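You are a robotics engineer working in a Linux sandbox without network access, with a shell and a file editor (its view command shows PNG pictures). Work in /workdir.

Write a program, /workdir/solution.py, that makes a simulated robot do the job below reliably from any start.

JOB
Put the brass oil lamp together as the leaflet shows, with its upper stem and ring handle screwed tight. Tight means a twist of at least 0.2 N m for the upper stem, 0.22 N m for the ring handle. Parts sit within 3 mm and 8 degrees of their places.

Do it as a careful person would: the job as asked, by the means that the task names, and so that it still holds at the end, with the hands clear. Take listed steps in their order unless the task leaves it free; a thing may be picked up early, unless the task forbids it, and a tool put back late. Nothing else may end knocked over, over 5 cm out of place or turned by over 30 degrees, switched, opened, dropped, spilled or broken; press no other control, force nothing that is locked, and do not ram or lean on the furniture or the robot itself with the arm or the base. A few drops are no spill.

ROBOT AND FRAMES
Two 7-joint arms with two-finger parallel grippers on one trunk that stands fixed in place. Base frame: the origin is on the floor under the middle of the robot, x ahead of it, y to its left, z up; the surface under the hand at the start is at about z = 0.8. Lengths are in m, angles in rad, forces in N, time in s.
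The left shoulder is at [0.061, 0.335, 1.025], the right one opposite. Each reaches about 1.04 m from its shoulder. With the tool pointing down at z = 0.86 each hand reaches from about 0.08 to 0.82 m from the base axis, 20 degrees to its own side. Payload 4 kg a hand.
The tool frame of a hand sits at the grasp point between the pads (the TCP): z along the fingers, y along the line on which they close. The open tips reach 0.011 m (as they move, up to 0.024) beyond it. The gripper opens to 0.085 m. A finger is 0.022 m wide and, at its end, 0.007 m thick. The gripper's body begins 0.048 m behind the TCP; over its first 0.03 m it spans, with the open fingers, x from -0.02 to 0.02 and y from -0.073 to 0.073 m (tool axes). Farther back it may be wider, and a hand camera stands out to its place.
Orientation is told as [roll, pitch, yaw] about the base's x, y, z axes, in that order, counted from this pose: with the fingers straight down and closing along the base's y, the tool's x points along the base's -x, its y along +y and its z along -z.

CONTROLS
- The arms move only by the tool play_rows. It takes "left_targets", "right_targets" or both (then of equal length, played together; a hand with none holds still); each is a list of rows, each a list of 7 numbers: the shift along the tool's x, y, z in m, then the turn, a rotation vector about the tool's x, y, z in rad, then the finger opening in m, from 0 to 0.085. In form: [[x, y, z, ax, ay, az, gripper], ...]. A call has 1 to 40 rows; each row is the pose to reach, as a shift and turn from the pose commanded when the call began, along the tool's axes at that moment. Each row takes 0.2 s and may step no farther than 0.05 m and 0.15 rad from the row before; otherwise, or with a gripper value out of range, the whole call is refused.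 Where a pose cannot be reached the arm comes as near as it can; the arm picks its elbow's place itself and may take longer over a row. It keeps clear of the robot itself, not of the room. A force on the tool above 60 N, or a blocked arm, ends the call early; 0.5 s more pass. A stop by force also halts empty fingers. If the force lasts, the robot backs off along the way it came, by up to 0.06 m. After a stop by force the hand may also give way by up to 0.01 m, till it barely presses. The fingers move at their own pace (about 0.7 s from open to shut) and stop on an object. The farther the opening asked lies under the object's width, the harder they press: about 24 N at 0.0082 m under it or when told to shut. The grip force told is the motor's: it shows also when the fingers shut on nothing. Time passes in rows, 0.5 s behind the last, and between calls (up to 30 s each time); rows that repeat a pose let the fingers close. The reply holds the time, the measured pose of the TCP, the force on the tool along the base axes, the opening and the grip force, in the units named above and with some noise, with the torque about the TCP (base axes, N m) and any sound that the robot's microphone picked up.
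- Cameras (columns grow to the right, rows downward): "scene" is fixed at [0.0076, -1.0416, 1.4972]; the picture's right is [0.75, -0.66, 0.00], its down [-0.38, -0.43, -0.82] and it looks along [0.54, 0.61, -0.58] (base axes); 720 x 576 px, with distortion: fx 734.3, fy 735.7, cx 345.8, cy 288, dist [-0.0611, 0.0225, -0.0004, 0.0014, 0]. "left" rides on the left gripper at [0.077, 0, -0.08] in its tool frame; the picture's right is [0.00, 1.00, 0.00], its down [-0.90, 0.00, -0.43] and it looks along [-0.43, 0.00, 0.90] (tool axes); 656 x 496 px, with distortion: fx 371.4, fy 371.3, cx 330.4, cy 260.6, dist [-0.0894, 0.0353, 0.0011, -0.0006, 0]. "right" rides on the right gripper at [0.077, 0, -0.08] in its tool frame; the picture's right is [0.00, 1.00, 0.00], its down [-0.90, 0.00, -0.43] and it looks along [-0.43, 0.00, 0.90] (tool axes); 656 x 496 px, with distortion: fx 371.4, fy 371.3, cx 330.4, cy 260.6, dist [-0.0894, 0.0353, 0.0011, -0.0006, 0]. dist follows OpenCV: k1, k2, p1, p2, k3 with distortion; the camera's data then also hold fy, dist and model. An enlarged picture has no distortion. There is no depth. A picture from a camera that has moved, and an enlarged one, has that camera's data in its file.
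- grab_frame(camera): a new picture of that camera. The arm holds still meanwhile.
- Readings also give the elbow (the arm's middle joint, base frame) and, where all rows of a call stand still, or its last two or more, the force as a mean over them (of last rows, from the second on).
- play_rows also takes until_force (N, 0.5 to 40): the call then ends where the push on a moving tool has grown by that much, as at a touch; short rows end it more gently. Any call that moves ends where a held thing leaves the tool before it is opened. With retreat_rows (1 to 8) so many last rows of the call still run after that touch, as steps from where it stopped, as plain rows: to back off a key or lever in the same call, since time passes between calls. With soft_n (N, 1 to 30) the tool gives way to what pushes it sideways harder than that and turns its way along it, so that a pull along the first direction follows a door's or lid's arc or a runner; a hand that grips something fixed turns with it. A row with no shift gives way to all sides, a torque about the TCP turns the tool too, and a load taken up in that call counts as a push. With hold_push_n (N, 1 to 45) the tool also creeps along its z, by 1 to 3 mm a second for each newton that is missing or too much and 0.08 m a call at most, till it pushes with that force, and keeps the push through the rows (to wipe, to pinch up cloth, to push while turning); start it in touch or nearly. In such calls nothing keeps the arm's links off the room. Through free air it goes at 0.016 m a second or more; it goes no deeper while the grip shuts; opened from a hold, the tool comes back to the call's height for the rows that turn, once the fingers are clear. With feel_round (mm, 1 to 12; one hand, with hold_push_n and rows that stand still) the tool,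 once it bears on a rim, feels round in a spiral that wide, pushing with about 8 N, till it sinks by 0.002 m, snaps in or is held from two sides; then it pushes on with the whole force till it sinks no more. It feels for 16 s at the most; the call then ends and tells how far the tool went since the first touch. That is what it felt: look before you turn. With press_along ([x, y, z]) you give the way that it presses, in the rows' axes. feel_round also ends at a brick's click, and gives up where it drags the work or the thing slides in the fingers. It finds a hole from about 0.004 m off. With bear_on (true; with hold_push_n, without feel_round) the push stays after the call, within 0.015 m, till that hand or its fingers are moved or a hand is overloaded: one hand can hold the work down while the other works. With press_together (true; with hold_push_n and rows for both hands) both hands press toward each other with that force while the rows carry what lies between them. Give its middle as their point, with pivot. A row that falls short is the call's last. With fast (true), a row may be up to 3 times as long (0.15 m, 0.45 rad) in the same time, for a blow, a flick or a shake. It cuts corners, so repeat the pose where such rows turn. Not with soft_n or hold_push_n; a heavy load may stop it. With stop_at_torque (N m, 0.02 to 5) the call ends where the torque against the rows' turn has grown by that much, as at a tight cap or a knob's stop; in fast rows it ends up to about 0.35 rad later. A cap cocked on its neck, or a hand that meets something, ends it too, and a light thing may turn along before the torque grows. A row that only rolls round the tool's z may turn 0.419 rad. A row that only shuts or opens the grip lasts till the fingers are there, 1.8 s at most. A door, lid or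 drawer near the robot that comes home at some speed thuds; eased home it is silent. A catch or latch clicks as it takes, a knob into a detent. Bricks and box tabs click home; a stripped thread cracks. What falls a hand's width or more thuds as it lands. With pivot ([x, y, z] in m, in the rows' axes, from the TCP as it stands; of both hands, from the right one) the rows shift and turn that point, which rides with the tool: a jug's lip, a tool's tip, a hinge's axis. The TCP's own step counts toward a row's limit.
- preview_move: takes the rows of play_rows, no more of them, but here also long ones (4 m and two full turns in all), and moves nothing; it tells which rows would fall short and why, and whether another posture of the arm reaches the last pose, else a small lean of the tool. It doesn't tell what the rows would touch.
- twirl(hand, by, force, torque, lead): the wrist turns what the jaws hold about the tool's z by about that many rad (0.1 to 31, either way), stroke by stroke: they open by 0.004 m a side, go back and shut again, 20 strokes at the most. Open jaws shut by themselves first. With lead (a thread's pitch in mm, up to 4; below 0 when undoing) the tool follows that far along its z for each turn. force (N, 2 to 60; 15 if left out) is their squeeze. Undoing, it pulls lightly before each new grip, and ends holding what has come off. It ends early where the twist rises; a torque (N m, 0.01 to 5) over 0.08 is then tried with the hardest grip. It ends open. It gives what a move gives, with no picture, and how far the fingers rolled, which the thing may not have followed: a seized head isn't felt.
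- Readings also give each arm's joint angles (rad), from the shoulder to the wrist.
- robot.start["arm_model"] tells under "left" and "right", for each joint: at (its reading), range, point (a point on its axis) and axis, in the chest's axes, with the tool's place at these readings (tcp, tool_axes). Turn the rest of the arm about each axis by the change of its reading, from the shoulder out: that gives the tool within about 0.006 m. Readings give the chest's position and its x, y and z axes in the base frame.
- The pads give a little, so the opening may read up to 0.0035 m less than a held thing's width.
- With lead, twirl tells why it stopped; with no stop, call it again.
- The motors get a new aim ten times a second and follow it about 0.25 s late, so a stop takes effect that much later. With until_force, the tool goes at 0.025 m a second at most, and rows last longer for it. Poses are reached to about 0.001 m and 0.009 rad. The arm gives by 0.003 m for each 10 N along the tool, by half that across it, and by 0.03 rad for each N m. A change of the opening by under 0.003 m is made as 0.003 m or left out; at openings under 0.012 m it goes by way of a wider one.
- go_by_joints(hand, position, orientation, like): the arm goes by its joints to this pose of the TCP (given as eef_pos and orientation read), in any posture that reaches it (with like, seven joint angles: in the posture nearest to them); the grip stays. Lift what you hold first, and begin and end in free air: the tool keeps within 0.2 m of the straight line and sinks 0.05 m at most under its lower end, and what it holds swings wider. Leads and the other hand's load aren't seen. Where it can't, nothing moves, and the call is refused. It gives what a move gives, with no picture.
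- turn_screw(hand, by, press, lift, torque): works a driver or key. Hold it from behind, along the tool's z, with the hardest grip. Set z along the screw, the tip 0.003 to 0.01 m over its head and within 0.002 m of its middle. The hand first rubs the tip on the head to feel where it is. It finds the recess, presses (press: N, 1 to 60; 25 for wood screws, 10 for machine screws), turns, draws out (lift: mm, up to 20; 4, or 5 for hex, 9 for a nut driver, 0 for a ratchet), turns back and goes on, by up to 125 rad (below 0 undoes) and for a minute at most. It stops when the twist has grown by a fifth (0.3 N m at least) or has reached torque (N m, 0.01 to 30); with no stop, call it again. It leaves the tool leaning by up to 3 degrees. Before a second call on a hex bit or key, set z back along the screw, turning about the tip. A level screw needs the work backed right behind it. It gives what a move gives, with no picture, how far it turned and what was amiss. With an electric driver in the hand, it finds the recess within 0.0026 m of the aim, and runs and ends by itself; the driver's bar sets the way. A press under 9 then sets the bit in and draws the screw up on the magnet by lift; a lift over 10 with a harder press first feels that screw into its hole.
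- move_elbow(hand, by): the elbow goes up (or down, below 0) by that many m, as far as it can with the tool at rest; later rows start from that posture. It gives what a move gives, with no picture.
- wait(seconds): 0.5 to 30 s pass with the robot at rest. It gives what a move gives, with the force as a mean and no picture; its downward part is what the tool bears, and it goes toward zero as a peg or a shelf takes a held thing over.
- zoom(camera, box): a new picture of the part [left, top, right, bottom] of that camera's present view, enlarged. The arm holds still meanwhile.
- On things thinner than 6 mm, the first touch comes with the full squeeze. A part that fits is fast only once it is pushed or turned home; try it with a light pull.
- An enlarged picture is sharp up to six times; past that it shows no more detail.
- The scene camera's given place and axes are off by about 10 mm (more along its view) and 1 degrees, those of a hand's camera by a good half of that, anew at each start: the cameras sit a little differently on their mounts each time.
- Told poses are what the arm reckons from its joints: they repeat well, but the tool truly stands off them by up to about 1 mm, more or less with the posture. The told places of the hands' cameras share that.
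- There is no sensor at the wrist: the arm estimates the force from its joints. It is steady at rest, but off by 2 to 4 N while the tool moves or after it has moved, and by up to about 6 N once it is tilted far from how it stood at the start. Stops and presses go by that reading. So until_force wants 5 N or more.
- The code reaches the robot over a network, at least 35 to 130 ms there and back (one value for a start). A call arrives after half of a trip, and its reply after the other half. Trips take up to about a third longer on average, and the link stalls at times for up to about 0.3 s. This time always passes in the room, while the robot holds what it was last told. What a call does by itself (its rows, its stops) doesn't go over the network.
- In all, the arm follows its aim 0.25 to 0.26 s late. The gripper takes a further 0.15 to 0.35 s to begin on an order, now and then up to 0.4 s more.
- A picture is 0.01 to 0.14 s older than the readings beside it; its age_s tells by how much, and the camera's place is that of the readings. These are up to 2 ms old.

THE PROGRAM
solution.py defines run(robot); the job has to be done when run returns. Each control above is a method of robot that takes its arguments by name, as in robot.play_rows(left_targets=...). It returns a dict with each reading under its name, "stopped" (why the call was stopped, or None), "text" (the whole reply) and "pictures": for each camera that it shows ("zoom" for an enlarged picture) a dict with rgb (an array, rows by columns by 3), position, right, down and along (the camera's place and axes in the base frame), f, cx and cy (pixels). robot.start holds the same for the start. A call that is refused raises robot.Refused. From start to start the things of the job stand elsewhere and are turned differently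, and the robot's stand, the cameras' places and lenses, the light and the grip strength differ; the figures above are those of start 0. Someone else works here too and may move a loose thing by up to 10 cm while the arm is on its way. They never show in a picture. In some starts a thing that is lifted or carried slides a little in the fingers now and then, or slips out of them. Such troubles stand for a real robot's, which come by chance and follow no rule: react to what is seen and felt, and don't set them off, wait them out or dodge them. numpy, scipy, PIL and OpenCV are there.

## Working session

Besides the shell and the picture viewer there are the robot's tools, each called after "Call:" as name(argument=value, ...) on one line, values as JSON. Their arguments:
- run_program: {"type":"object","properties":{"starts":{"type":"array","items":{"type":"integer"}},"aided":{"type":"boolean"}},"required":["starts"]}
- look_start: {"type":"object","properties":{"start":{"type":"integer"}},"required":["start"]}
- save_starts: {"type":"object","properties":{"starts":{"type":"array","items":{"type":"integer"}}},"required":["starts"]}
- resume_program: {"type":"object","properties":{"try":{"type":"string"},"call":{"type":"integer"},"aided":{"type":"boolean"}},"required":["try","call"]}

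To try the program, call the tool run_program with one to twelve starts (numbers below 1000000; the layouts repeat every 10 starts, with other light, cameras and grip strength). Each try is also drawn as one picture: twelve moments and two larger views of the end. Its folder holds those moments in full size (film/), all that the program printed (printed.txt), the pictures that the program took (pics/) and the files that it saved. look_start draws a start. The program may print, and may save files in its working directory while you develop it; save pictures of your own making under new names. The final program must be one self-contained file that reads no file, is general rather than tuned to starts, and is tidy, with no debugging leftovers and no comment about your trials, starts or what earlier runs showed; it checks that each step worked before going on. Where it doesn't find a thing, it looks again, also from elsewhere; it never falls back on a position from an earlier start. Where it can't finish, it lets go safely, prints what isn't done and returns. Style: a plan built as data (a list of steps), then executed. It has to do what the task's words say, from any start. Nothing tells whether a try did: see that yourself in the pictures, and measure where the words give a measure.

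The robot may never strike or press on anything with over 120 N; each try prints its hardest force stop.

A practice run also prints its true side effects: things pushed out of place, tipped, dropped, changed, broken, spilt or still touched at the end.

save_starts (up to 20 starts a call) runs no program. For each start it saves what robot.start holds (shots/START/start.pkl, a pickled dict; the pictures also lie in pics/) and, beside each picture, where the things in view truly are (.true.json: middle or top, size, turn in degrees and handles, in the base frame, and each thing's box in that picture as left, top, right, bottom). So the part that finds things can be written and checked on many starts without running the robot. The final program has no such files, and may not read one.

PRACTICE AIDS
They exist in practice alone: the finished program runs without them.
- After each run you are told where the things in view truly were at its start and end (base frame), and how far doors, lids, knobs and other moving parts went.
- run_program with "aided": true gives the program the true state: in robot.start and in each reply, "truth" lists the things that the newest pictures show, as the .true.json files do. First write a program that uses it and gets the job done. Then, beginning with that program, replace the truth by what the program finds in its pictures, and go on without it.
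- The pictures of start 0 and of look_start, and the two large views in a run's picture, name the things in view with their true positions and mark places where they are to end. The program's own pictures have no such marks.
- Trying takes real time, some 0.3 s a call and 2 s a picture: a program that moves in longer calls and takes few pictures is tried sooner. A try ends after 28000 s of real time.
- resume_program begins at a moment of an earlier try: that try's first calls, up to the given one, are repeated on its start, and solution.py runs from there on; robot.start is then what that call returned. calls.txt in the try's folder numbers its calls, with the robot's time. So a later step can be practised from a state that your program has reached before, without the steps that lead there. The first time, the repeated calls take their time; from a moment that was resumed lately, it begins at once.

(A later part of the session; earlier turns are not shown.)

```bash
cd /workdir; cat src/n_handle.py
```

```text
# ---------------------------------------------------------------- measuring parts in the hand and on the lamp

SWELL = 0.3 * MM
IN_HAND = (1.5 * MM, 0.6 * MM, 1.5 * MM, 0.015, 0.1, 0.015)
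SEATED = (1.5 * MM, 1.5 * MM, 1.5 * MM, 0.04, 0.04, 0.05)
SLIDES = np.array([pose(rot(EY * turn), (x, 0, z)) for x, z, turn in itertools.product((-7 * MM, 0, 7 * MM), (0, 8 * MM), (-0.25, 0, 0.25))])


def standing(thing, shift=2.5 * MM, rise=1 * MM):
    """A guess at a thing that can only have shifted and turned on its spot."""
    return Guess(*thing.body, (shift, shift, rise, 1e-4, 1e-4, 0.1 if thing.kind.turns else 1e-4), swell=SWELL)


def twists(thing):
    """Poses to which a standing thing may have been turned."""
    turns = np.arange(0.15, np.pi / thing.kind.turns, 0.15) if thing.kind.turns else ()
    return [thing.T @ spin(side * turn) for turn in turns for side in (1, -1)]


def fit_again(guess, starts, views, others, drifts):
    """The guess, or one fitted from another of these starts that the pictures bear out clearly better."""
    best = guess
    for T in starts if guess.support < 0.5 else ():
        other = replace(guess, T=T)
        fit([other], views, others, (5, 3, 1.5, 0.8), drifts)
        best = other if other.support > max(best.support, guess.support + 0.08) and other.shown.sum() > 0.5 * guess.shown.sum() else best
    return best


def departure(before, thing, after):
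    """How far a thing's surface has gone from one pose to another, at the most."""
    points = thing.kind.shape.cloud(6 * MM)
    if not thing.kind.turns:
        after = after @ spin(-heading(inv(before) @ after))
    return np.linalg.norm(apply(after, points) - apply(before, points), axis=1).max()


def line_up(bench, thing, held, views):
    """Slides the lamp and the second camera to where two views show its larger parts; a thin rod alone is easily mistaken."""
    parts = [part for part in bench.things if part not in bench.loose and part.kind in (FOOT, PAN, FONT, LID, STEM, BAR)]
    guesses = [standing(part, 0.6 * MM, 0.7 * MM) for part in parts]
    others = bench.bodies([thing, *parts]) + fingers_in(views[0])
    _, drift, slid = fit([held, *guesses], views, others, (5, 3, 1.5, 0.8), (0.0, 2 * MM), 2 * MM)
    note("line up", slid / MM, drift / MM, [guess.support for guess in guesses])  # dev
    if any(guess.clear for guess in guesses):
        bench.slide_lamp(slid)
        views[1].T = shifted(views[1].T, -drift)


def sight(bench, arm, host, mouth):
    """Measures with both cameras how the held thing sits in the fingers and where its host stands.

    Gives the larger change, or None if the pictures don't show the thing.
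    """
    thing, stood = arm.load, host.T
    views = [zoom_on(eye, np.r_[thing.corners, mouth + 0.012 * np.r_[np.eye(3), -np.eye(3)]], 4 * MM) for eye in (arm, arm.other)]
    [keep(v, "sight", kind=thing.kind.name, T=thing.T, tool=arm.T, host=host.kind.name, H=host.T, others=[(t.kind.name, t.T) for t in bench.things if t not in (thing, host)]) for v in views]  # dev
    held, drifts = Guess(*thing.body, IN_HAND, arm.T, SWELL), (0.0, 1.5 * MM)
    if host.kind is not FONT:
        line_up(bench, thing, held, views)
    lamp, others = standing(host, 1 * MM, 0.7 * MM), bench.bodies([thing, host]) + fingers_in(views[0])
    fit([held, lamp], views, others, (4, 2.5, 1.5, 0.8, 0.5), drifts)
    if min(held.support, lamp.support) < 0.5:
        note("poor sight", held.borne / held.shown, lamp.borne / lamp.shown)  # dev
        held = fit_again(held, arm.T @ SLIDES @ arm.hold, views, [*others, host.body], drifts)
        lamp = fit_again(lamp, twists(host), views, [*others, (held.shape, held.T)], drifts)
        fit([held, lamp], views, others, (2.5, 1.5, 0.8, 0.5), drifts)
    D = inv(arm.T) @ held.T @ inv(thing.T) @ arm.T  # dev
    note("sight", thing.kind.name, held.borne / held.shown, D[:3, 3] / MM, rotvec(D[:3, :3]) / DEG, "lamp", lamp.borne / lamp.shown, (lamp.shown / MM).round(), (lamp.T - host.T)[:3, 3] / MM, heading(lamp.T @ inv(host.T)) / DEG)  # dev
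    if lamp.shown.sum() > 30 * MM and lamp.support < 0.3:
        check_seats(bench, {eye.hand: eye for eye in (arm, arm.other)}, [host])
        raise Trouble(f"the {host.kind.name} is not where it was")
    if not held.clear:
        return None
    stands = lamp.T if lamp.clear else host.T
    change = max(departure(thing.T, thing, held.T), departure(stood, host, stands))
    arm.hold, thing.T = inv(arm.T) @ held.T, held.T
    bench.slide_lamp((stands - host.T)[:3, 3])
    bench.move(host, stands)
    return change


def astray(bench, arms, things, views):
    """Measures the lamp in these views; gives the things that they don't show in their seats, with how much they show of each."""
    hosts, hands = [thing.host for thing in things], [arm.body for arm in arms.values()]
    shown = [thing for thing in dict.fromkeys([*bench.done.values(), *things]) if thing in things or (thing and thing in hosts)]
    bearers = [thing for thing in shown if thing in hosts or thing.kind in (FOOT, FONT, BAR)]

    def fitted():
        guesses = {thing: standing(thing, 0.4 * MM) if thing in bearers else Guess(*thing.body, SEATED, swell=SWELL) for thing in shown}
        slid = fit(list(guesses.values()), views, bench.bodies(shown) + hands, (4, 2.5, 1.5, 0.8), 1.5 * MM, 2.5 * MM)[-1]
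        note("slid", slid / MM)  # dev
        bench.slide_lamp(slid * any(guesses[thing].clear for thing in bearers))
        return guesses

    guesses = fitted()
    for thing in bearers:
        guess = fit_again(guesses[thing], twists(thing), views, bench.bodies([thing]) + hands, 1.5 * MM)
        if guess.clear and departure(thing.T, thing, guess.T) > 3 * MM:
            note("shoved", thing.kind.name, (guess.T - thing.T)[:3, 3] / MM, heading(guess.T @ inv(thing.T)) / DEG)  # dev
            bench.move(thing, guess.T)
            guesses = fitted()
    [keep(v, "check", others=[(t.kind.name, t.T) for t in bench.things], fitted=[(t.kind.name, g.T) for t, g in guesses.items()]) for v in views]  # dev
    doubtful = {}
    for thing, guess in guesses.items():
        off = apply(guess.T, thing.kind.shape.middle) - thing.middle
        note("check", thing.kind.name, guess.borne / guess.shown, (guess.shown / MM).round(), off / MM, rotvec(guess.T[:3, :3] @ thing.T[:3, :3].T) / DEG)  # dev
        if guess.clear and thing in bearers:
            bench.move(thing, guess.T)
        if thing in things and not (guess.clear and (thing in bearers or np.linalg.norm(off[:2]) < 4 * MM) and abs(off[2]) < 2.8 * MM):
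            doubtful[thing] = guess.shown.max()
    return doubtful


def check_seats(bench, arms, needed):
    """Checks that these parts sit on the lamp, and so do the loosely held ones in sight; looks closer where in doubt."""
    things = [thing for thing in bench.things if thing in needed or (thing.host and thing.kind in (WICK, BAR, SHADE))]
    views = [zoom_on(arm, np.concatenate([thing.corners for thing in things]), 15 * MM) for arm in arms.values()]
    sites = {thing: Site(thing.middle, thing.kind.shape.radius + 0.025, [thing.kind])
             for thing, shown in astray(bench, arms, things, views).items() if thing in needed or shown > 45 * MM}
    examine(bench, arms, list(sites.values()))
    for thing, site in sites.items():
        thing.lost = not site.views or bool(astray(bench, arms, [thing], site.views))
    lost = [thing.kind.name for thing in sites if thing.lost]
    if lost:
        raise Trouble(f"not in its seat: {', '.join(lost)}")


# ---------------------------------------------------------------- taking and putting down

def creep(arm, goal, pace, force):
    """Goes straight to a pose by so much a row; tells whether a touch stopped it."""
    return arm.line(goal, pace, until_force=force)


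def withdraw(arm):
    """Draws a hand straight out of a tight place: upward with its load, or else open and the way it came."""
    stance, arm.stance = arm.stance, None
    if stance and arm.load:
        arm.line(shifted(arm.T, (stance.above - arm.T)[2, 3] * UP), 0.008)
    elif stance:
        arm.fingers(stance.opening)
        arm.line(shifted(arm.T, (stance.back - stance.tool)[:3, 3]), 0.012)


def reach_round(bench, arm, thing, stance, eyes, rise):
    """Brings the open fingers round a thing, after a last look at it."""
    if not arm.other.stance:
        make_way(bench, arm.other)
    arm.fingers(stance.opening)
    travel(bench, arm, stance.q_back)
    arm.line(stance.back)
    guess, views = standing(thing, rise=rise), [zoom_on(eye, thing.corners) for eye in eyes]
    [keep(v, "close", kind=thing.kind.name, T=thing.T) for v in views]  # dev
    guess.slack = (*guess.slack[:5], 0.1 if thing.kind.turns or thing.T[2, 2] < 0.99 else 1e-4)
    fit([guess], views, bench.bodies([thing]) + fingers_in(views[0]), (4, 2.5, 1.5, 0.8), (0.0, 1.5 * MM)[:len(views)])
    change, moved = guess.T @ inv(thing.T), departure(thing.T, thing, guess.T)
    note("pick", thing.kind.name, arm.hand, guess.borne / guess.shown, (guess.shown / MM).round(), (apply(change, thing.middle) - thing.middle) / MM, heading(change) / DEG)  # dev
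    if guess.clear:
        bench.move(thing, guess.T)
    elif thing.host:
        check_seats(bench, {eye.hand: eye for eye in eyes}, [thing])
    else:
        thing.lost = True
    if not guess.clear or moved > 6 * MM:
        raise Trouble(f"the {thing.kind.name} is not where it was")
    arm.line(change @ stance.back)
    arm.stance = stance
    if creep(arm, change @ stance.tool, 5 * MM, 12):
        thing.lost = not thing.host
        raise Trouble(f"the fingers met something on the way to the {thing.kind.name}")


def put_straight_down(bench, arm):
    """Lowers what an arm holds till it touches something, and lets go."""
    start = arm.T
    creep(arm, shifted(start, (bench.table - arm.load.corners[:, 2].min()) * UP), 3 * MM, 7)
    arm.load = None
    arm.fingers(arm.gap + 10 * MM)
    arm.line(shifted(arm.T, (start - arm.T)[:3, 3]))


def pick(bench, transfer):
    arm, thing, stance = transfer.arm, transfer.thing, transfer.pick
    bench.tried.append((thing.kind, arm.hand, transfer.hold))
    reach_round(bench, arm, thing, stance, [arm], 0.2 * MM)
    arm.fingers(0)
    note("gripped", arm.gap / MM, transfer.width / MM, arm.read("finger_force"))  # dev
    if abs(arm.gap - transfer.width) > 4.5 * MM:
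        thing.lost = True
        raise Trouble(f"the fingers missed the {thing.kind.name}")
    arm.load, arm.hold = thing, inv(stance.tool) @ stance.part
    arm.origin, gap = arm.T @ arm.hold, arm.gap
    if arm.other.load is thing:
        arm.origin = arm.other.origin
        let_go(arm.other)
    withdraw(arm)
    if abs(arm.gap - gap) > 1.8 * MM:
        thing.lost = True
        put_straight_down(bench, arm)
        raise Trouble(f"the {thing.kind.name} has slid in the fingers")


def let_go(arm):
    arm.load = None
    withdraw(arm)


def glide(bench, arm, goal):
    """Carries a heavy load to a pose slowly, level and low, so that it does not swing; tells whether there was such a way."""
    space = Space(bench, arm)
    for rise in (0.0, 0.03, 0.06, 0.09):
        corners = [arm.T, *shifted(np.array([arm.T, goal]), rise * UP), goal]
        tools = np.concatenate([between(a, b, 6 * MM, 0.04) for a, b in zip(corners, corners[1:])])
        path = arm.chain.follow(arm.q, tools)
        if path is not None and np.isfinite(arm.chain.strain(path)).all() and space.room(path).min() > 6 * MM:
            note("glide", rise)  # dev
            arm.rows(tools)
            return True
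    return False


def carry(bench, arm, stance):
    make_way(bench, arm.other)
    if not (arm.load.kind is FOOT and glide(bench, arm, stance.above)):
        travel(bench, arm, stance.q_above)
        arm.line(stance.above)


def set_down(bench, arm, stance):
    """Carries the held thing to a place on the table, lowers it till it rests there and lets go."""
    carry(bench, arm, stance)
    arm.stance = stance
    creep(arm, shifted(stance.part @ inv(arm.hold), -1 * MM * UP), 2 * MM, 7)
    arm.load.T = stance.part
    let_go(arm)


def stance_with_load(bench, arm, goal):
    """The best way to put down at a goal what an arm holds, as it holds it; or None."""
    return Stances(bench, arm, arm.load, goal, inv(arm.hold)[None], [arm.gap]).best(0)


# ---------------------------------------------------------------- sliding a part into its seat

def poor_sight(tools):
    """A cost for tool poses whose camera looks upward, or along the line on which the other hand's camera looks."""
    along = tools[..., :3, :3] @ unit(-CAMERA[:3, 3])
    return ramp(np.abs(along[..., 1]), 0.65, 0.9) + 0.6 * ramp(along[..., 2], -0.1, 0.3)


def showing_pose(bench, arm, mouth):
    """The nearest free pose beside the present one at which the held thing does not hide mouth from the hand's camera."""
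    own = np.r_[apply(arm.hold, arm.load.kind.shape.cloud(3 * MM)), finger_shape(round(arm.gap / MM)).cloud(3 * MM)]
    ways = spin(np.arange(12) * np.pi / 6)[:, :3, 0]
    space = Space(bench, arm)
    for T in shifted(arm.T, np.concatenate([[np.zeros(3)], *(ways * r for r in np.arange(0.01, 0.09, 0.006))])):
        local = apply(inv(T), mouth) - CAMERA[:3, 3]
        if angle_between(own - CAMERA[:3, 3], local).min() * np.linalg.norm(local) > 11 * MM:
            path = arm.chain.follow(arm.q, between(arm.T, T, 0.015))
            if path is not None and space.room(path).min() > 5 * MM:
                return T
    return arm.T


def feel_for_mouth(arm):
    """Has a part that bears on the rim of its seat feel round for the way in; tells whether it sank."""
    height = arm.T[2, 3]
    arm.play(np.zeros((2, 6)), hold_push_n=5, feel_round=3, press_along=(-arm.T[2, :3]).tolist())
    note("felt", (arm.T[2, 3] - height) / MM)  # dev
    return arm.T[2, 3] < height - 2 * MM


def slide_in(arm, stance, tool, depth, short):
    """Lowers the held part by depth towards the tool pose at which it is seated, stopping short of it; tells whether it went in."""
    arm.line(shifted(tool, (depth + 10 * MM) * UP), 0.01)
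    arm.stance = stance
    arm.line(shifted(tool, (depth + 4 * MM) * UP), 2 * MM)
    note("over", (arm.T - tool)[:3, 3] / MM - (0, 0, depth / MM + 4))  # dev
    touched = creep(arm, shifted(tool, max(depth - 8 * MM, short) * UP), 1 * MM, 6)
    note("entry", touched, (arm.T - tool)[:3, 3] / MM - (0, 0, depth / MM))  # dev
    if touched and arm.load.kind is SHADE:
        keep(arm.other.zoom(arm.load.T[:3, 3], 0.03), "watch")  # dev
        touched = not feel_for_mouth(arm)
        tool = shifted(tool, (arm.T - tool)[:3, 3] * (1, 1, 0))
    if not touched and (arm.T - tool)[2, 3] > short + 1 * MM:
        touched = creep(arm, shifted(tool, short * UP), 3 * MM if depth > 20 * MM else 1 * MM, 10)
        note("slide", touched, (arm.T - tool)[:3, 3] / MM)  # dev
    keep(arm.other.zoom(arm.load.middle, 0.04), "watch")  # dev
    height = (arm.T - tool)[2, 3]
    return height < short + 4 * MM and not (touched and height > depth - 4 * MM)


# ---------------------------------------------------------------- screwing

PITCH, THREAD_TURNS = 1.25 * MM, 4.0


@dataclass
class Brace:
    """How the free hand holds the lamp from the side.

    grips: (place in mm, width in mm, heading from which the hand comes in degrees).
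    """
    kind: Kind
    grips: list


@dataclass
class Thread:
    """How a part is screwed. Lengths are in mm, twists in N m.

    width: what the pads hold; span: what the open fingers turn round; height: the TCP's over the part's underside;
    pace: the roll in each row while the part runs free.
    """
    width: float
    span: float
    height: float
    pace: float
    least_twist: float
    most_twist: float
    brace: Brace


class Winder:
    """A hand that stands over a threaded part with its open fingers round it, and follows it down to its seat."""

    def __init__(self, arm, thing, thread, seat):
        self.arm, self.thing, self.thread = arm, thing, thread
        self.axis, self.lowest = arm.T[:2, 3], seat[2] + thread.height * MM

    @property
    def turns_left(self):
        return THREAD_TURNS - self.thing.wound

    def stroke(self, grip, by, pace, limit):
        """Grips, rolls clockwise (or back, if by is below 0) and opens again; tells whether a twist of limit stopped the roll."""
        arm = self.arm
        if arm.roll_left < min(by + 0.4, np.pi - 0.3):
            arm.roll(-np.pi, 0.4)
            arm.line(pose(arm.T[:3, :3], (*self.axis, self.lowest + PITCH * max(self.turns_left, 0))))
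        arm.fingers(grip)
        if abs(arm.gap - self.thread.width * MM) > 4.5 * MM:
            raise Trouble("the fingers have lost the part that they turn")
        start = arm.T
        stopped = arm.roll(min(by, arm.roll_left - 0.4), pace, stop_at_torque=limit)
        turned = angle_between(start[:3, 0], arm.T[:3, 0])
        self.thing.wound += np.sign(by) * turned / (2 * np.pi)
        if turned > 2.4:
            self.axis = (start + arm.T)[:2, 3] / 2
        moment, gap, force, z = arm.read("moment")[2], arm.gap, arm.read("finger_force"), arm.T[2, 3]  # dev
        arm.fingers(arm.stance.opening)
        note("wring", by, limit, stopped, turned, "twist", moment - arm.read("moment")[2], self.axis / MM, (z - self.lowest) / MM, "wound", self.thing.wound, gap / MM, force)  # dev
        spy(arm)  # dev
        return stopped

    def ease(self):
        """Undoes the part by a quarter turn if it has been wound home before."""
        if self.turns_left < 0.3:
            self.thing.wound = THREAD_TURNS
            self.stroke(0.0, -np.pi / 2, 0.04, 2 * self.thread.most_twist)

    def holds(self, twist):
        """Gives a short turn with the hardest grip; tells whether the part stood up to this twist."""
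        return self.stroke(0.0, 0.6, 0.03, twist)

    def tighten(self):
        """Turns a seated part as tight as the pads can without harm; tells whether that is well over what is needed."""
        enough, most = self.thread.least_twist + 0.05, self.thread.most_twist
        return self.holds(enough) and (self.holds(most) or (self.turns_left < -0.15 and self.holds(enough)))

    def wind_home(self):
        """Turns the part by half turns with a light grip till it seats, then tightens it; tells whether it got tight.

        The arm's estimate of the twist wanders, so a stop counts only near the thread's end or if it comes again and again.
        """
        thread, stalls = self.thread, 0
        for _ in range(24):
            before = self.turns_left
            stopped = self.stroke((thread.width - 3) * MM, np.pi, thread.pace, thread.least_twist + 0.05)
            stalls = stalls + 1 if before - self.turns_left < 0.05 else 0
            if (self.turns_left < (0.2 if stopped else -0.1) or stalls > 2) and self.tighten():
                return True
        return False


def bracing(bench, arm, brace, winding):
    """The best stance in which an arm can brace the lamp clear of a hand that rolls at the pose winding, or None."""
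    thing, rows = bench.part(brace.kind), []
    for (place, width, side), tilt in itertools.product(brace.grips, (-45, -60, -75, 70, 80, 90, 100)):
        tips = tool_pose(np.multiply(place, MM), side * DEG + np.pi * (tilt > 0), tilt * DEG)
        rows.append((tips @ pose(p=(6 * MM - fingertip(width * MM)) * UP), width * MM, abs(abs(tilt) - 90) / 90 + abs(side) / 300))
    holds = Holds(*map(np.array, zip(*rows)), look_alikes(thing.kind)).fitting(thing.kind)
    swept = np.concatenate([apply(winding @ turn, hand_corners(0.055)) for turn in spin(np.arange(72) * 5 * DEG)])
    holds = holds[hand_room(thing.T @ holds.poses, 0.04, swept) > 8 * MM]
    stances = Stances(bench, arm, thing, Goal(thing.T @ holds.turns, 0.0), holds.poses, holds.widths + 3 * MM)
    found = [replace(stance, cost=stance.cost + cost) for n, cost in enumerate(holds.costs) if (stance := stances.best(n))]
    return min(found, key=lambda stance: stance.cost, default=None)


def hold_still(bench, arm, brace):
    """Has a hand hold a part of the lamp so that it neither rattles nor turns along; tells whether there was a way to."""
    stance = bracing(bench, arm, brace, arm.other.T)
    note("steady", stance and (stance.cost, stance.tool[:3, 2], stance.tool[2, 0], stance.opening))  # dev
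    if stance:
        reach_round(bench, arm, bench.part(brace.kind), stance, [arm], 0.2 * MM)
        arm.fingers(0)
        note("braced", arm.gap / MM, arm.read("finger_force"), arm.read("force"))  # dev
    return bool(stance)


def bar_skew(bench):
    """By how much the bar is turned from the nearest two of the font's arms."""
    return wrap(4 * heading(bench.part(BAR).T @ inv(bench.part(FONT).T))) / 4


def line_up_bar(bench, arm):
    """Has the hand that holds the bar turn it in line with the font's arms."""
    bar, start = bench.part(BAR), arm.T
    note("skew", bar_skew(bench) / DEG)  # dev
    turns = spin(np.linspace(0, -bar_skew(bench), 2 + int(abs(bar_skew(bench)) / 0.03))[1:])
    arm.rows(bar.T @ turns @ inv(bar.T) @ start, until_force=8)
    bench.move(bar, bar.T @ spin(heading(arm.T @ inv(start))))
```

```bash
cd /workdir; cat src/a_math.py src/b_shapes.py src/c_parts.py src/d_view.py
```

```text
"""Puts the brass oil lamp together as its leaflet shows."""
import contextlib
import copy
import functools
import itertools
from dataclasses import dataclass, field, replace

import cv2
import numpy as np
from scipy import ndimage, stats
from scipy.spatial import ConvexHull, cKDTree
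from scipy.spatial.transform import Rotation, Slerp

cv2.setNumThreads(1)

MM = 0.001
DEG = np.pi / 180
EX, EY, UP = np.eye(3)
HANDS = ("left", "right")
SIDE = {"left": 1, "right": -1}


# ---------------------------------------------------------------- poses

def unit(v):
    v = np.asarray(v, float)
    return v / np.maximum(np.linalg.norm(v, axis=-1, keepdims=True), 1e-12)


def ramp(x, zero, one):
    return np.clip((x - zero) / (one - zero), 0, 1)


def rot(vector):
    return Rotation.from_rotvec(vector).as_matrix()


def rotvec(R):
    return Rotation.from_matrix(R).as_rotvec()


def pose(R=np.eye(3), p=(0.0, 0.0, 0.0)):
    """A 4 x 4 pose, or a stack of them."""
    R, p = np.asarray(R), np.asarray(p)
    T = np.zeros(np.broadcast_shapes(R.shape[:-2], p.shape[:-1]) + (4, 4))
    T[..., :3, :3], T[..., :3, 3], T[..., 3, 3] = R, p, 1
    return T


def inv(T):
    R = np.swapaxes(T[..., :3, :3], -1, -2)
    return pose(R, -(R @ T[..., :3, 3:])[..., 0])


def apply(T, points):
    return np.asarray(points) @ T[:3, :3].T + T[:3, 3]


def shifted(T, by):
    return pose(T[..., :3, :3], T[..., :3, 3] + by)


def spin(angle):
    """A turn about z."""
    return pose(rot(np.multiply.outer(angle, UP)))


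def swing(a, b):
    """The shortest rotation that takes direction a to direction b."""
    axis = np.cross(a, b)
    if np.linalg.norm(axis) < 1e-9:
        axis = np.cross(a, (0.6, 0.8, 0.0))
    return rot(unit(axis) * angle_between(a, b))


def angle_between(a, b):
    return np.arccos(np.clip((unit(a) * unit(b)).sum(-1), -1, 1))


def wrap(angle, period=2 * np.pi):
    return (angle + period / 2) % period - period / 2


def heading(T):
    """How far a roughly upright pose is turned about the vertical."""
    return np.arctan2(T[1, 0] - T[0, 1], T[0, 0] + T[1, 1])


def thin_out(points, cell):
    """One point for each cell of a grid."""
    key = np.floor(points / cell).astype(np.int64) @ np.array([1 << 40, 1 << 20, 1])
    return points[np.unique(key, return_index=True)[1]]


# ---------------------------------------------------------------- shapes

def lathe(profile, sides=32, T=np.eye(4), flutes=(0, 0.0)):
    """Rings of vertices for a closed (radius, height) profile given in mm, counterclockwise."""
    r, z = np.array(profile, float).T[:, :, None] * MM
    a = np.arange(sides) * 2 * np.pi / sides
    r = r * (1 - flutes[1] * np.abs(np.sin(flutes[0] * a / 2)))
    return apply(T, np.stack([r * np.cos(a), r * np.sin(a), z + 0 * a], -1))


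def prism(outline, low, high, T=np.eye(4), pocket=None):
    """Rings of vertices for a counterclockwise outline in mm, drawn up from low to high; pocket is (outline, floor)."""
    middle = np.tile(np.mean(outline, 0), (len(outline), 1))
    top = [(pocket[0], high), pocket, (middle, pocket[1])] if pocket else [(middle, high)]
    rings = [np.c_[ring, np.full(len(ring), z)] for ring, z in ((middle, low), (outline, low), (outline, high), *top)]
    return apply(T, np.array(rings) * MM)


def oblong(half_x, half_y, x=0.0, y=0.0):
    return [(x + a * half_x, y + b * half_y) for a, b in ((1, -1), (1, 1), (-1, 1), (-1, -1))]


def tube(a, b, radius):
    """A round bar between two points given in mm."""
    length = np.linalg.norm(np.subtract(b, a))
    T = pose(swing(UP, np.subtract(b, a)), np.array(a) * MM)
    return lathe([(0, 0), (radius, 0), (radius, length), (0, length)], 12, T)


class Shape:
    """A solid made of lofts: its faces, points along its edges and points over its surface."""

    def __init__(self, *lofts):
        faces, normals, edges = [], [], []
        for V in lofts:
            ahead, above = np.roll(V, -1, 1), np.roll(V, -1, 0)
            quads = np.stack([V, ahead, np.roll(ahead, -1, 0), above], 2)
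            N = np.cross(quads[:, :, 2] - V, above - ahead)
            real = np.linalg.norm(N, axis=-1) > 1e-10
            N = unit(N)
            faces.append(quads[real])
            normals.append(N[real])
            for end, axis in ((ahead, 0), (above, 1)):
                keep = real & np.roll(real, 1, axis) & (np.linalg.norm(end - V, axis=-1) > 1e-6)
                edges.append(np.stack([V, end, N, np.roll(N, 1, axis)], 2)[keep])
        self.faces, self.normals = np.concatenate(faces), np.concatenate(normals)
        self.vertices = thin_out(self.faces.reshape(-1, 3), 0.2 * MM)
        self.low, self.high = self.vertices.min(0), self.vertices.max(0)
        self.middle = (self.low + self.high) / 2
        self.radius = np.linalg.norm(self.vertices - self.middle, axis=1).max()
        self._sample_edges(np.concatenate(edges))
        self._clouds = {}

    def _sample_edges(self, edges):
        a, b = edges[:, 0], edges[:, 1]
        length = np.linalg.norm(b - a, axis=1)
        count = np.ceil(length / np.clip(self.radius / 20, 1 * MM, 2.5 * MM)).astype(int)
        k = np.repeat(np.arange(len(a)), count)
        along = (np.arange(len(k)) - np.repeat(np.cumsum(count) - count, count) + 0.5) / count[k]
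        self.edge_at = a[k] + (b - a)[k] * along[:, None]
        self.edge_along, self.edge_length = unit(b - a)[k], (length / count)[k]
        self.edge_normals = edges[k, 2:]
        self.edge_sharp = angle_between(edges[k, 2], edges[k, 3]) > 50 * DEG

    def cloud(self, cell):
        """Points over the surface, about one cell apart."""
        if cell not in self._clouds:
            sides = np.linalg.norm(self.faces - np.roll(self.faces, -1, 1), axis=2)
            counts = np.ceil(np.maximum(sides[:, :2], sides[:, 2:]) / cell * 1.3).astype(int) + 1
            points = []
            for n, m in np.unique(counts, axis=0):
                u, v = (g.ravel() for g in np.meshgrid(np.linspace(0, 1, n), np.linspace(0, 1, m)))
                mix = np.stack([(1 - u) * (1 - v), u * (1 - v), u * v, (1 - u) * v], 1)
                points.append((mix @ self.faces[(counts == (n, m)).all(1)]).reshape(-1, 3))
            self._clouds[cell] = thin_out(np.concatenate(points), cell)
        return self._clouds[cell]



# ---------------------------------------------------------------- the lamp's parts, in mm, each standing upright

@dataclass(eq=False)
class Kind:
    """A sort of part.

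    grips: (width, heading of the closing line in degrees, lowest and highest place that the pads touch).
    turns: how many turns about its axis look alike, 0 for a round part.
    brass: the heights between which it always shows brass.
    rough_grips: further grips, good enough to shift it but not to mount it.
    """
    name: str
    shape: Shape
    grips: list
    turns: int = 0
    flips: bool = False
    count: int = 1
    brass: tuple = (0, 200)
    rough_grips: tuple = ()

    @property
    def height(self):
        return self.shape.high[2]


def font_lofts():
    lofts = [lathe([(4.3, 0), (14.7, 0), (24.4, 6), (27.5, 15.6), (26.5, 24), (25.1, 40), (21.8, 40), (21.8, 6),
                    (7, 6), (7, 34), (4.3, 34)])]
    for quarter in spin(np.arange(4) * np.pi / 2):
        lofts += [apply(quarter, loft) for loft in (
            tube((24, 0, 14.9), (42.5, 0, 13.2), 4.7), tube((42.5, 0, 13.2), (55.5, 0, 21), 4.7),
            lathe([(0, 21), (5.7, 21), (9, 25.2), (9, 40), (5.2, 40), (5.2, 29), (0, 29)], 20,
                  pose(p=CUP_RADIUS * EX)))]
    return lofts


def bar_lofts():
    lofts = [lathe([(4.3, 0), (10, 0), (10, 14.2), (4.3, 14.2)])]
    for x in (SLOT_RADIUS / MM, -SLOT_RADIUS / MM):
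        lofts += [prism(oblong(21.9, 2.8, np.sign(x) * 30.9), 3, 9.2),
                  prism(oblong(5.3, 12.2, x), 0.6, 16, pocket=(oblong(2.35, 8.4, x), 3))]
    return lofts


def ring_lofts():
    around = np.arange(16) * np.pi / 8
    return [lathe([(4.4, 0), (10.9, 0), (10.9, 11.8), (5.9, 18), (0, 18), (0, 10), (4.4, 10)], 24),
            lathe(np.c_[16 + 3.25 * np.cos(around), 3.25 * np.sin(around)], 32, pose(rot(EX * np.pi / 2), UP * 34.9 * MM))]


def shade_lofts():
    half = [(7.6, 12.1), (23.8, 28.3), (26.7, 49.9), (19.9, 65.5)]
    on_edge = pose(np.array([[0.0, 0, 1], [1, 0, 0], [0, 1, 0]]))
    return [prism(half + [(0, 72.5)] + [(-y, z) for y, z in half[::-1]], -0.95, 0.95, on_edge),
            prism(oblong(7.5, 6.05, 0, 6.05), -1.95, 1.95, on_edge)]


CUP_RADIUS, SLOT_RADIUS = 58 * MM, 58 * MM

FOOT = Kind("lamp foot", Shape(lathe(
    [(0, 0), (64.6, 0), (64.8, 3.8), (64.1, 6.2), (52, 13.1), (23, 20), (15.7, 23.7), (16.1, 26.1), (16.3, 27.7),
     (3.6, 27.7), (3.6, 171), (3, 172), (0, 172)], 48)), [(7.8, 0, 90, 110)])
BALUSTER = Kind("baluster", Shape(lathe(
    [(4.4, 0), (13.8, 0), (14, 3.9), (8.9, 7), (14.4, 14), (14.8, 17.6), (8.9, 31), (12.8, 33.8), (13, 38),
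     (4.4, 38)])), [(32.5, 0, 13, 19)])
PAN = Kind("drip pan", Shape(lathe(
    [(4.4, 0), (30, 0), (53.7, 7.6), (54.1, 8.3), (52.8, 8.1), (30, 2), (12.1, 2), (12.1, 15.8), (4.4, 15.8)], 48)),
    [(24.2, 0, 7, 16)])
BEAD = Kind("brass bead", Shape(lathe([(4.4, 0), (9, 0), (13.2, 5), (13.2, 13), (9, 18), (4.4, 18)])),
            [(27, 0, 6, 12)], flips=True)
FONT = Kind("oil font", Shape(*font_lofts()), [(55.4, 45, 15, 24)], turns=4)
WICK = Kind("wick holder", Shape(lathe(
    [(0, 0), (2.7, 0), (4.55, 2), (4.55, 12), (7.75, 12), (7.75, 25.6), (3.3, 28.3), (3.3, 34), (2, 36.5), (0, 36.5)], 24)),
    [(15.8, 0, 13, 25)], count=4, brass=(0, 28))
LID = Kind("font lid", Shape(lathe([(4.4, 0), (25.8, 0), (26, 2.8), (20.2, 7.7), (10, 10), (10, 20), (4.4, 20)])),
           [(20, 0, 12, 20)])
STEM = Kind("upper stem", Shape(lathe(
    [(4, 0), (12.9, 0), (12.9, 16.1), (6.8, 20), (10.5, 27.7), (6.8, 34.2), (11.9, 37), (11.9, 40), (3.75, 40),
     (3.75, 75), (3, 76), (0, 76), (0, 12), (4, 12)], 24)), [(26.2, 0, 7, 16), (7.6, 0, 48, 62)])
BAR = Kind("shade bar", Shape(*bar_lofts()), [(20, 90, 3, 13)], turns=2)
COLLAR = Kind("fluted collar", Shape(
    lathe([(4.8, 1.6), (9.4, 1.6), (14.4, 4.8), (14.4, 11.2), (13.7, 12), (4.8, 12)], 32, flutes=(8, 0.128)),
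    lathe([(4.4, 1), (5.4, 0), (8.9, 0), (8.9, 1.6), (4.4, 1.6)])), [(27, 22.5, 5.5, 11.5), (29, 0, 5.5, 11.5)], turns=8)
RING = Kind("ring handle", Shape(*ring_lofts()), [(22, 90, 3, 11), (22, 0, 2, 10), (6.4, 90, 46, 53)], turns=2,
            rough_grips=((38.5, 0, 34, 36),))
SHADE = Kind("lamp shade", Shape(*shade_lofts()), [(2, 0, 50, 62)], turns=2, count=2, brass=(13, 74))
KINDS = (FOOT, FONT, PAN, BAR, SHADE, LID, STEM, RING, BALUSTER, BEAD, COLLAR, WICK)


@dataclass(eq=False)
class Thing:
    """One part: its pose, the part that bears it once mounted, whether it has gone astray, and the turns that it was screwed."""
    kind: Kind
    T: np.ndarray
    host: "Thing" = None
    lost: bool = False
    wound: float = 0.0

    @property
    def body(self):
        return self.kind.shape, self.T

    @property
    def middle(self):
        return apply(self.T, self.kind.shape.middle)

    @property
    def corners(self):
        return apply(self.T, self.kind.shape.vertices)


# ---------------------------------------------------------------- the gripper, in its tool frame

CAMERA = pose(rot(rotvec(np.array([[0, -0.9026, -0.4305], [1, 0, 0], [0, -0.4305, 0.9026]]))), (0.077, 0.0, -0.081))
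WIDE_OPEN = 0.085


def fingertip(gap):
    """How far beyond the TCP the fingers reach."""
    return np.sqrt(0.05706 ** 2 - (0.0375 - (WIDE_OPEN - gap) / 2) ** 2) - 0.0324


def gripper_boxes(gap):
    """Lower and upper corners of boxes that hold the half of the hand at positive y."""
    tip, y = fingertip(gap) / MM, gap / 2 / MM
    boxes = [((-6.7, y, tip - 5), (6.7, y + 7.5, tip)),
             ((-11, y, tip - 38), (11, y + 7.5, tip - 3.4)),
             ((-8, y, tip - 38), (8, y + 13.5, tip - 12)),
             ((-14, y + 1, tip - 58), (14, y + 32, tip - 36)),
             ((-20, min(y + 1, 7 + y / 3), -48), (20, y + 22, tip - 42)),
             ((-21, -75, -82), (21, 75, -47)),
             ((-54, -30, -122), (0, 30, -78)),
             ((0, -25, -120), (97, 25, -77)),
             ((0, -50, -165), (93, 50, -130)),
             ((-46, -46, -330), (46, 46, -82))]
    return np.moveaxis(np.array(boxes, np.float32), 1, 0) * MM


@functools.cache
def finger_shape(gap_mm, boxes=4):
    """The fingers, or with more of the boxes the whole hand."""
    low, high = gripper_boxes(gap_mm * MM)[:, :boxes] / MM
    return Shape(*[prism(oblong((b[0] - a[0]) / 2 + 1.5, (b[1] - a[1]) / 2 + 0.7, 0, side * (a[1] + b[1]) / 2), a[2], b[2] + 1.5)
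                   for a, b in zip(low, high) for side in (1, -1)])


def open_pads():
    """The two pads of the open hand, with their rounded ends."""
    around = np.linspace(0, np.pi / 2, 6)
    corner = np.c_[5.55 + 5.25 * np.cos(around), 5.35 + 5.25 * np.sin(around)]
    outline = np.r_[[(10.8, -26.9)], corner, corner[::-1] * (-1, 1), [(-10.8, -26.9)]]
    return Shape(*[prism(outline, y, y + 6.75, pose(rot(EX * np.pi / 2))) for y in (42.8, -49.55)])


def fingers_in(view):
    """The fingers that stand in a hand camera's own picture."""
    return [(finger_shape(round(view.gap / MM)), view.tool)]


def hand_room(tools, gap, points, most=30 * MM):
    """For each tool pose, how far the hand stays from the nearest of these points; below zero if it is inside."""
    low, high = gripper_boxes(gap)
    room = np.full(len(tools), most)
    points = points.astype(np.float32)
    for first in range(0, len(tools), 40):
        T = tools[first:first + 40].astype(np.float32)
        local = (points - T[:, None, :3, 3]) @ T[:, :3, :3]
        local[..., 1] = np.abs(local[..., 1])
        k, n = np.nonzero(((local > low.min(0) - most) & (local < high.max(0) + most)).all(-1))
        out = np.maximum(low - local[k, n, None], local[k, n, None] - high)
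        distance = np.sqrt((np.maximum(out, 0) ** 2).sum(-1)) + np.minimum(out.max(-1), 0)
        np.minimum.at(room, first + k, distance.min(-1, initial=most))
    return room


@functools.lru_cache(64)
def hand_corners(gap):
    """Corners and edge middles of the hand's boxes."""
    low, high = gripper_boxes(gap)
    mix = np.array(list(itertools.product((0, 1), (0, 1), (0, 0.5, 1))))
    half = (low[:, None] + (high - low)[:, None] * mix).reshape(-1, 3)
    return np.concatenate([half, half * (1, -1, 1)])

# ---------------------------------------------------------------- pictures

class View:
    """One picture without distortion, with the place of its camera."""

    def __init__(self, picture, hand, gap, told_tool):
        self.hand, self.gap, self.told_tool = hand, gap, told_tool
        self.K = np.array([[picture["f"], 0, picture["cx"]],
                           [0, picture.get("fy", picture["f"]), picture["cy"]], [0, 0, 1]])
        self.rgb = np.ascontiguousarray(picture["rgb"])
        if "dist" in picture:
            self.rgb = cv2.undistort(self.rgb, self.K, np.array(picture["dist"]))
        axes = np.stack([picture["right"], picture["down"], picture["along"]], 1)
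        self.T = self.told = pose(rot(rotvec(axes)), picture["position"])
        self.tool, self.gain = told_tool, np.ones(3, np.float32)
        self.size = np.array(self.rgb.shape[1::-1])

    @property
    def eye(self):
        return self.T[:3, 3]

    def project(self, points):
        x = (points - self.eye) @ (self.T[:3, :3] @ self.K.T)
        return x[..., :2] / np.maximum(x[..., 2:], 1e-3), x[..., 2]

    def rays(self, uv):
        """Directions in the camera's axes, of depth one."""
        return np.concatenate([uv, np.ones(uv.shape[:-1] + (1,))], -1) @ np.linalg.inv(self.K).T

    def inside(self, uv, border=2):
        return ((uv >= border) & (uv < self.size - border)).all(-1)

    def onto_plane(self, image, origin, cell, shape):
        """An image of this view as it falls on a level grid; rows run along x, columns along y."""
        grid = np.array([[0, cell, origin[0]], [cell, 0, origin[1]], [0, 0, origin[2]], [0, 0, 1]])
        return cv2.warpPerspective(image, self.K @ inv(self.T)[:3] @ grid, shape[::-1],
                                   flags=cv2.INTER_LINEAR | cv2.WARP_INVERSE_MAP)

    def layers(self):
        """Lightness, two hues and how much like brass each pixel looks."""
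        smooth = cv2.GaussianBlur(self.rgb.astype(np.float32), (0, 0), 0.8)
        r, g, b = np.moveaxis(np.log(smooth * self.gain + 12), 2, 0)
        warm, yellow = r - g, g - b
        glint, dark = ramp(smooth[..., 0], 233, 250), ramp(g, 4.6, 3.9)
        printed = ramp(g, 4.6, 4.85) * ramp(warm - 0.1 * yellow, 0.13, 0.07) * (1 - glint)
        brass = ramp(yellow + 0.14 * dark, 0.3, 0.46) * ramp(warm + 0.06 * dark, -0.06, 0.0)
        brass *= ramp(warm - 0.5 * yellow, 0.26, 0.14) * (1 - printed)
        return np.dstack([g, warm, yellow, brass]).astype(np.float32)

    def brass(self):
        """Two bytes a pixel: how much like brass or a glint on brass it looks, and whether it shows the scene."""
        light, brass = self.layers[..., 0], self.layers[..., 3]
        wide = np.ones((int(self.K[0, 0] / 34) | 1,) * 2)
        glints = np.maximum(cv2.morphologyEx(brass, cv2.MORPH_CLOSE, wide) * ramp(light, 4.9, 5.1), 0.6 * (self.rgb[..., 1] > 247))
        self.forget()
        return (np.dstack([np.maximum(brass, glints), np.ones_like(brass)]) * unhidden(self)[..., None] * 255).astype(np.uint8)

    def forget(self):
        self.__dict__.pop("layers", None)
```

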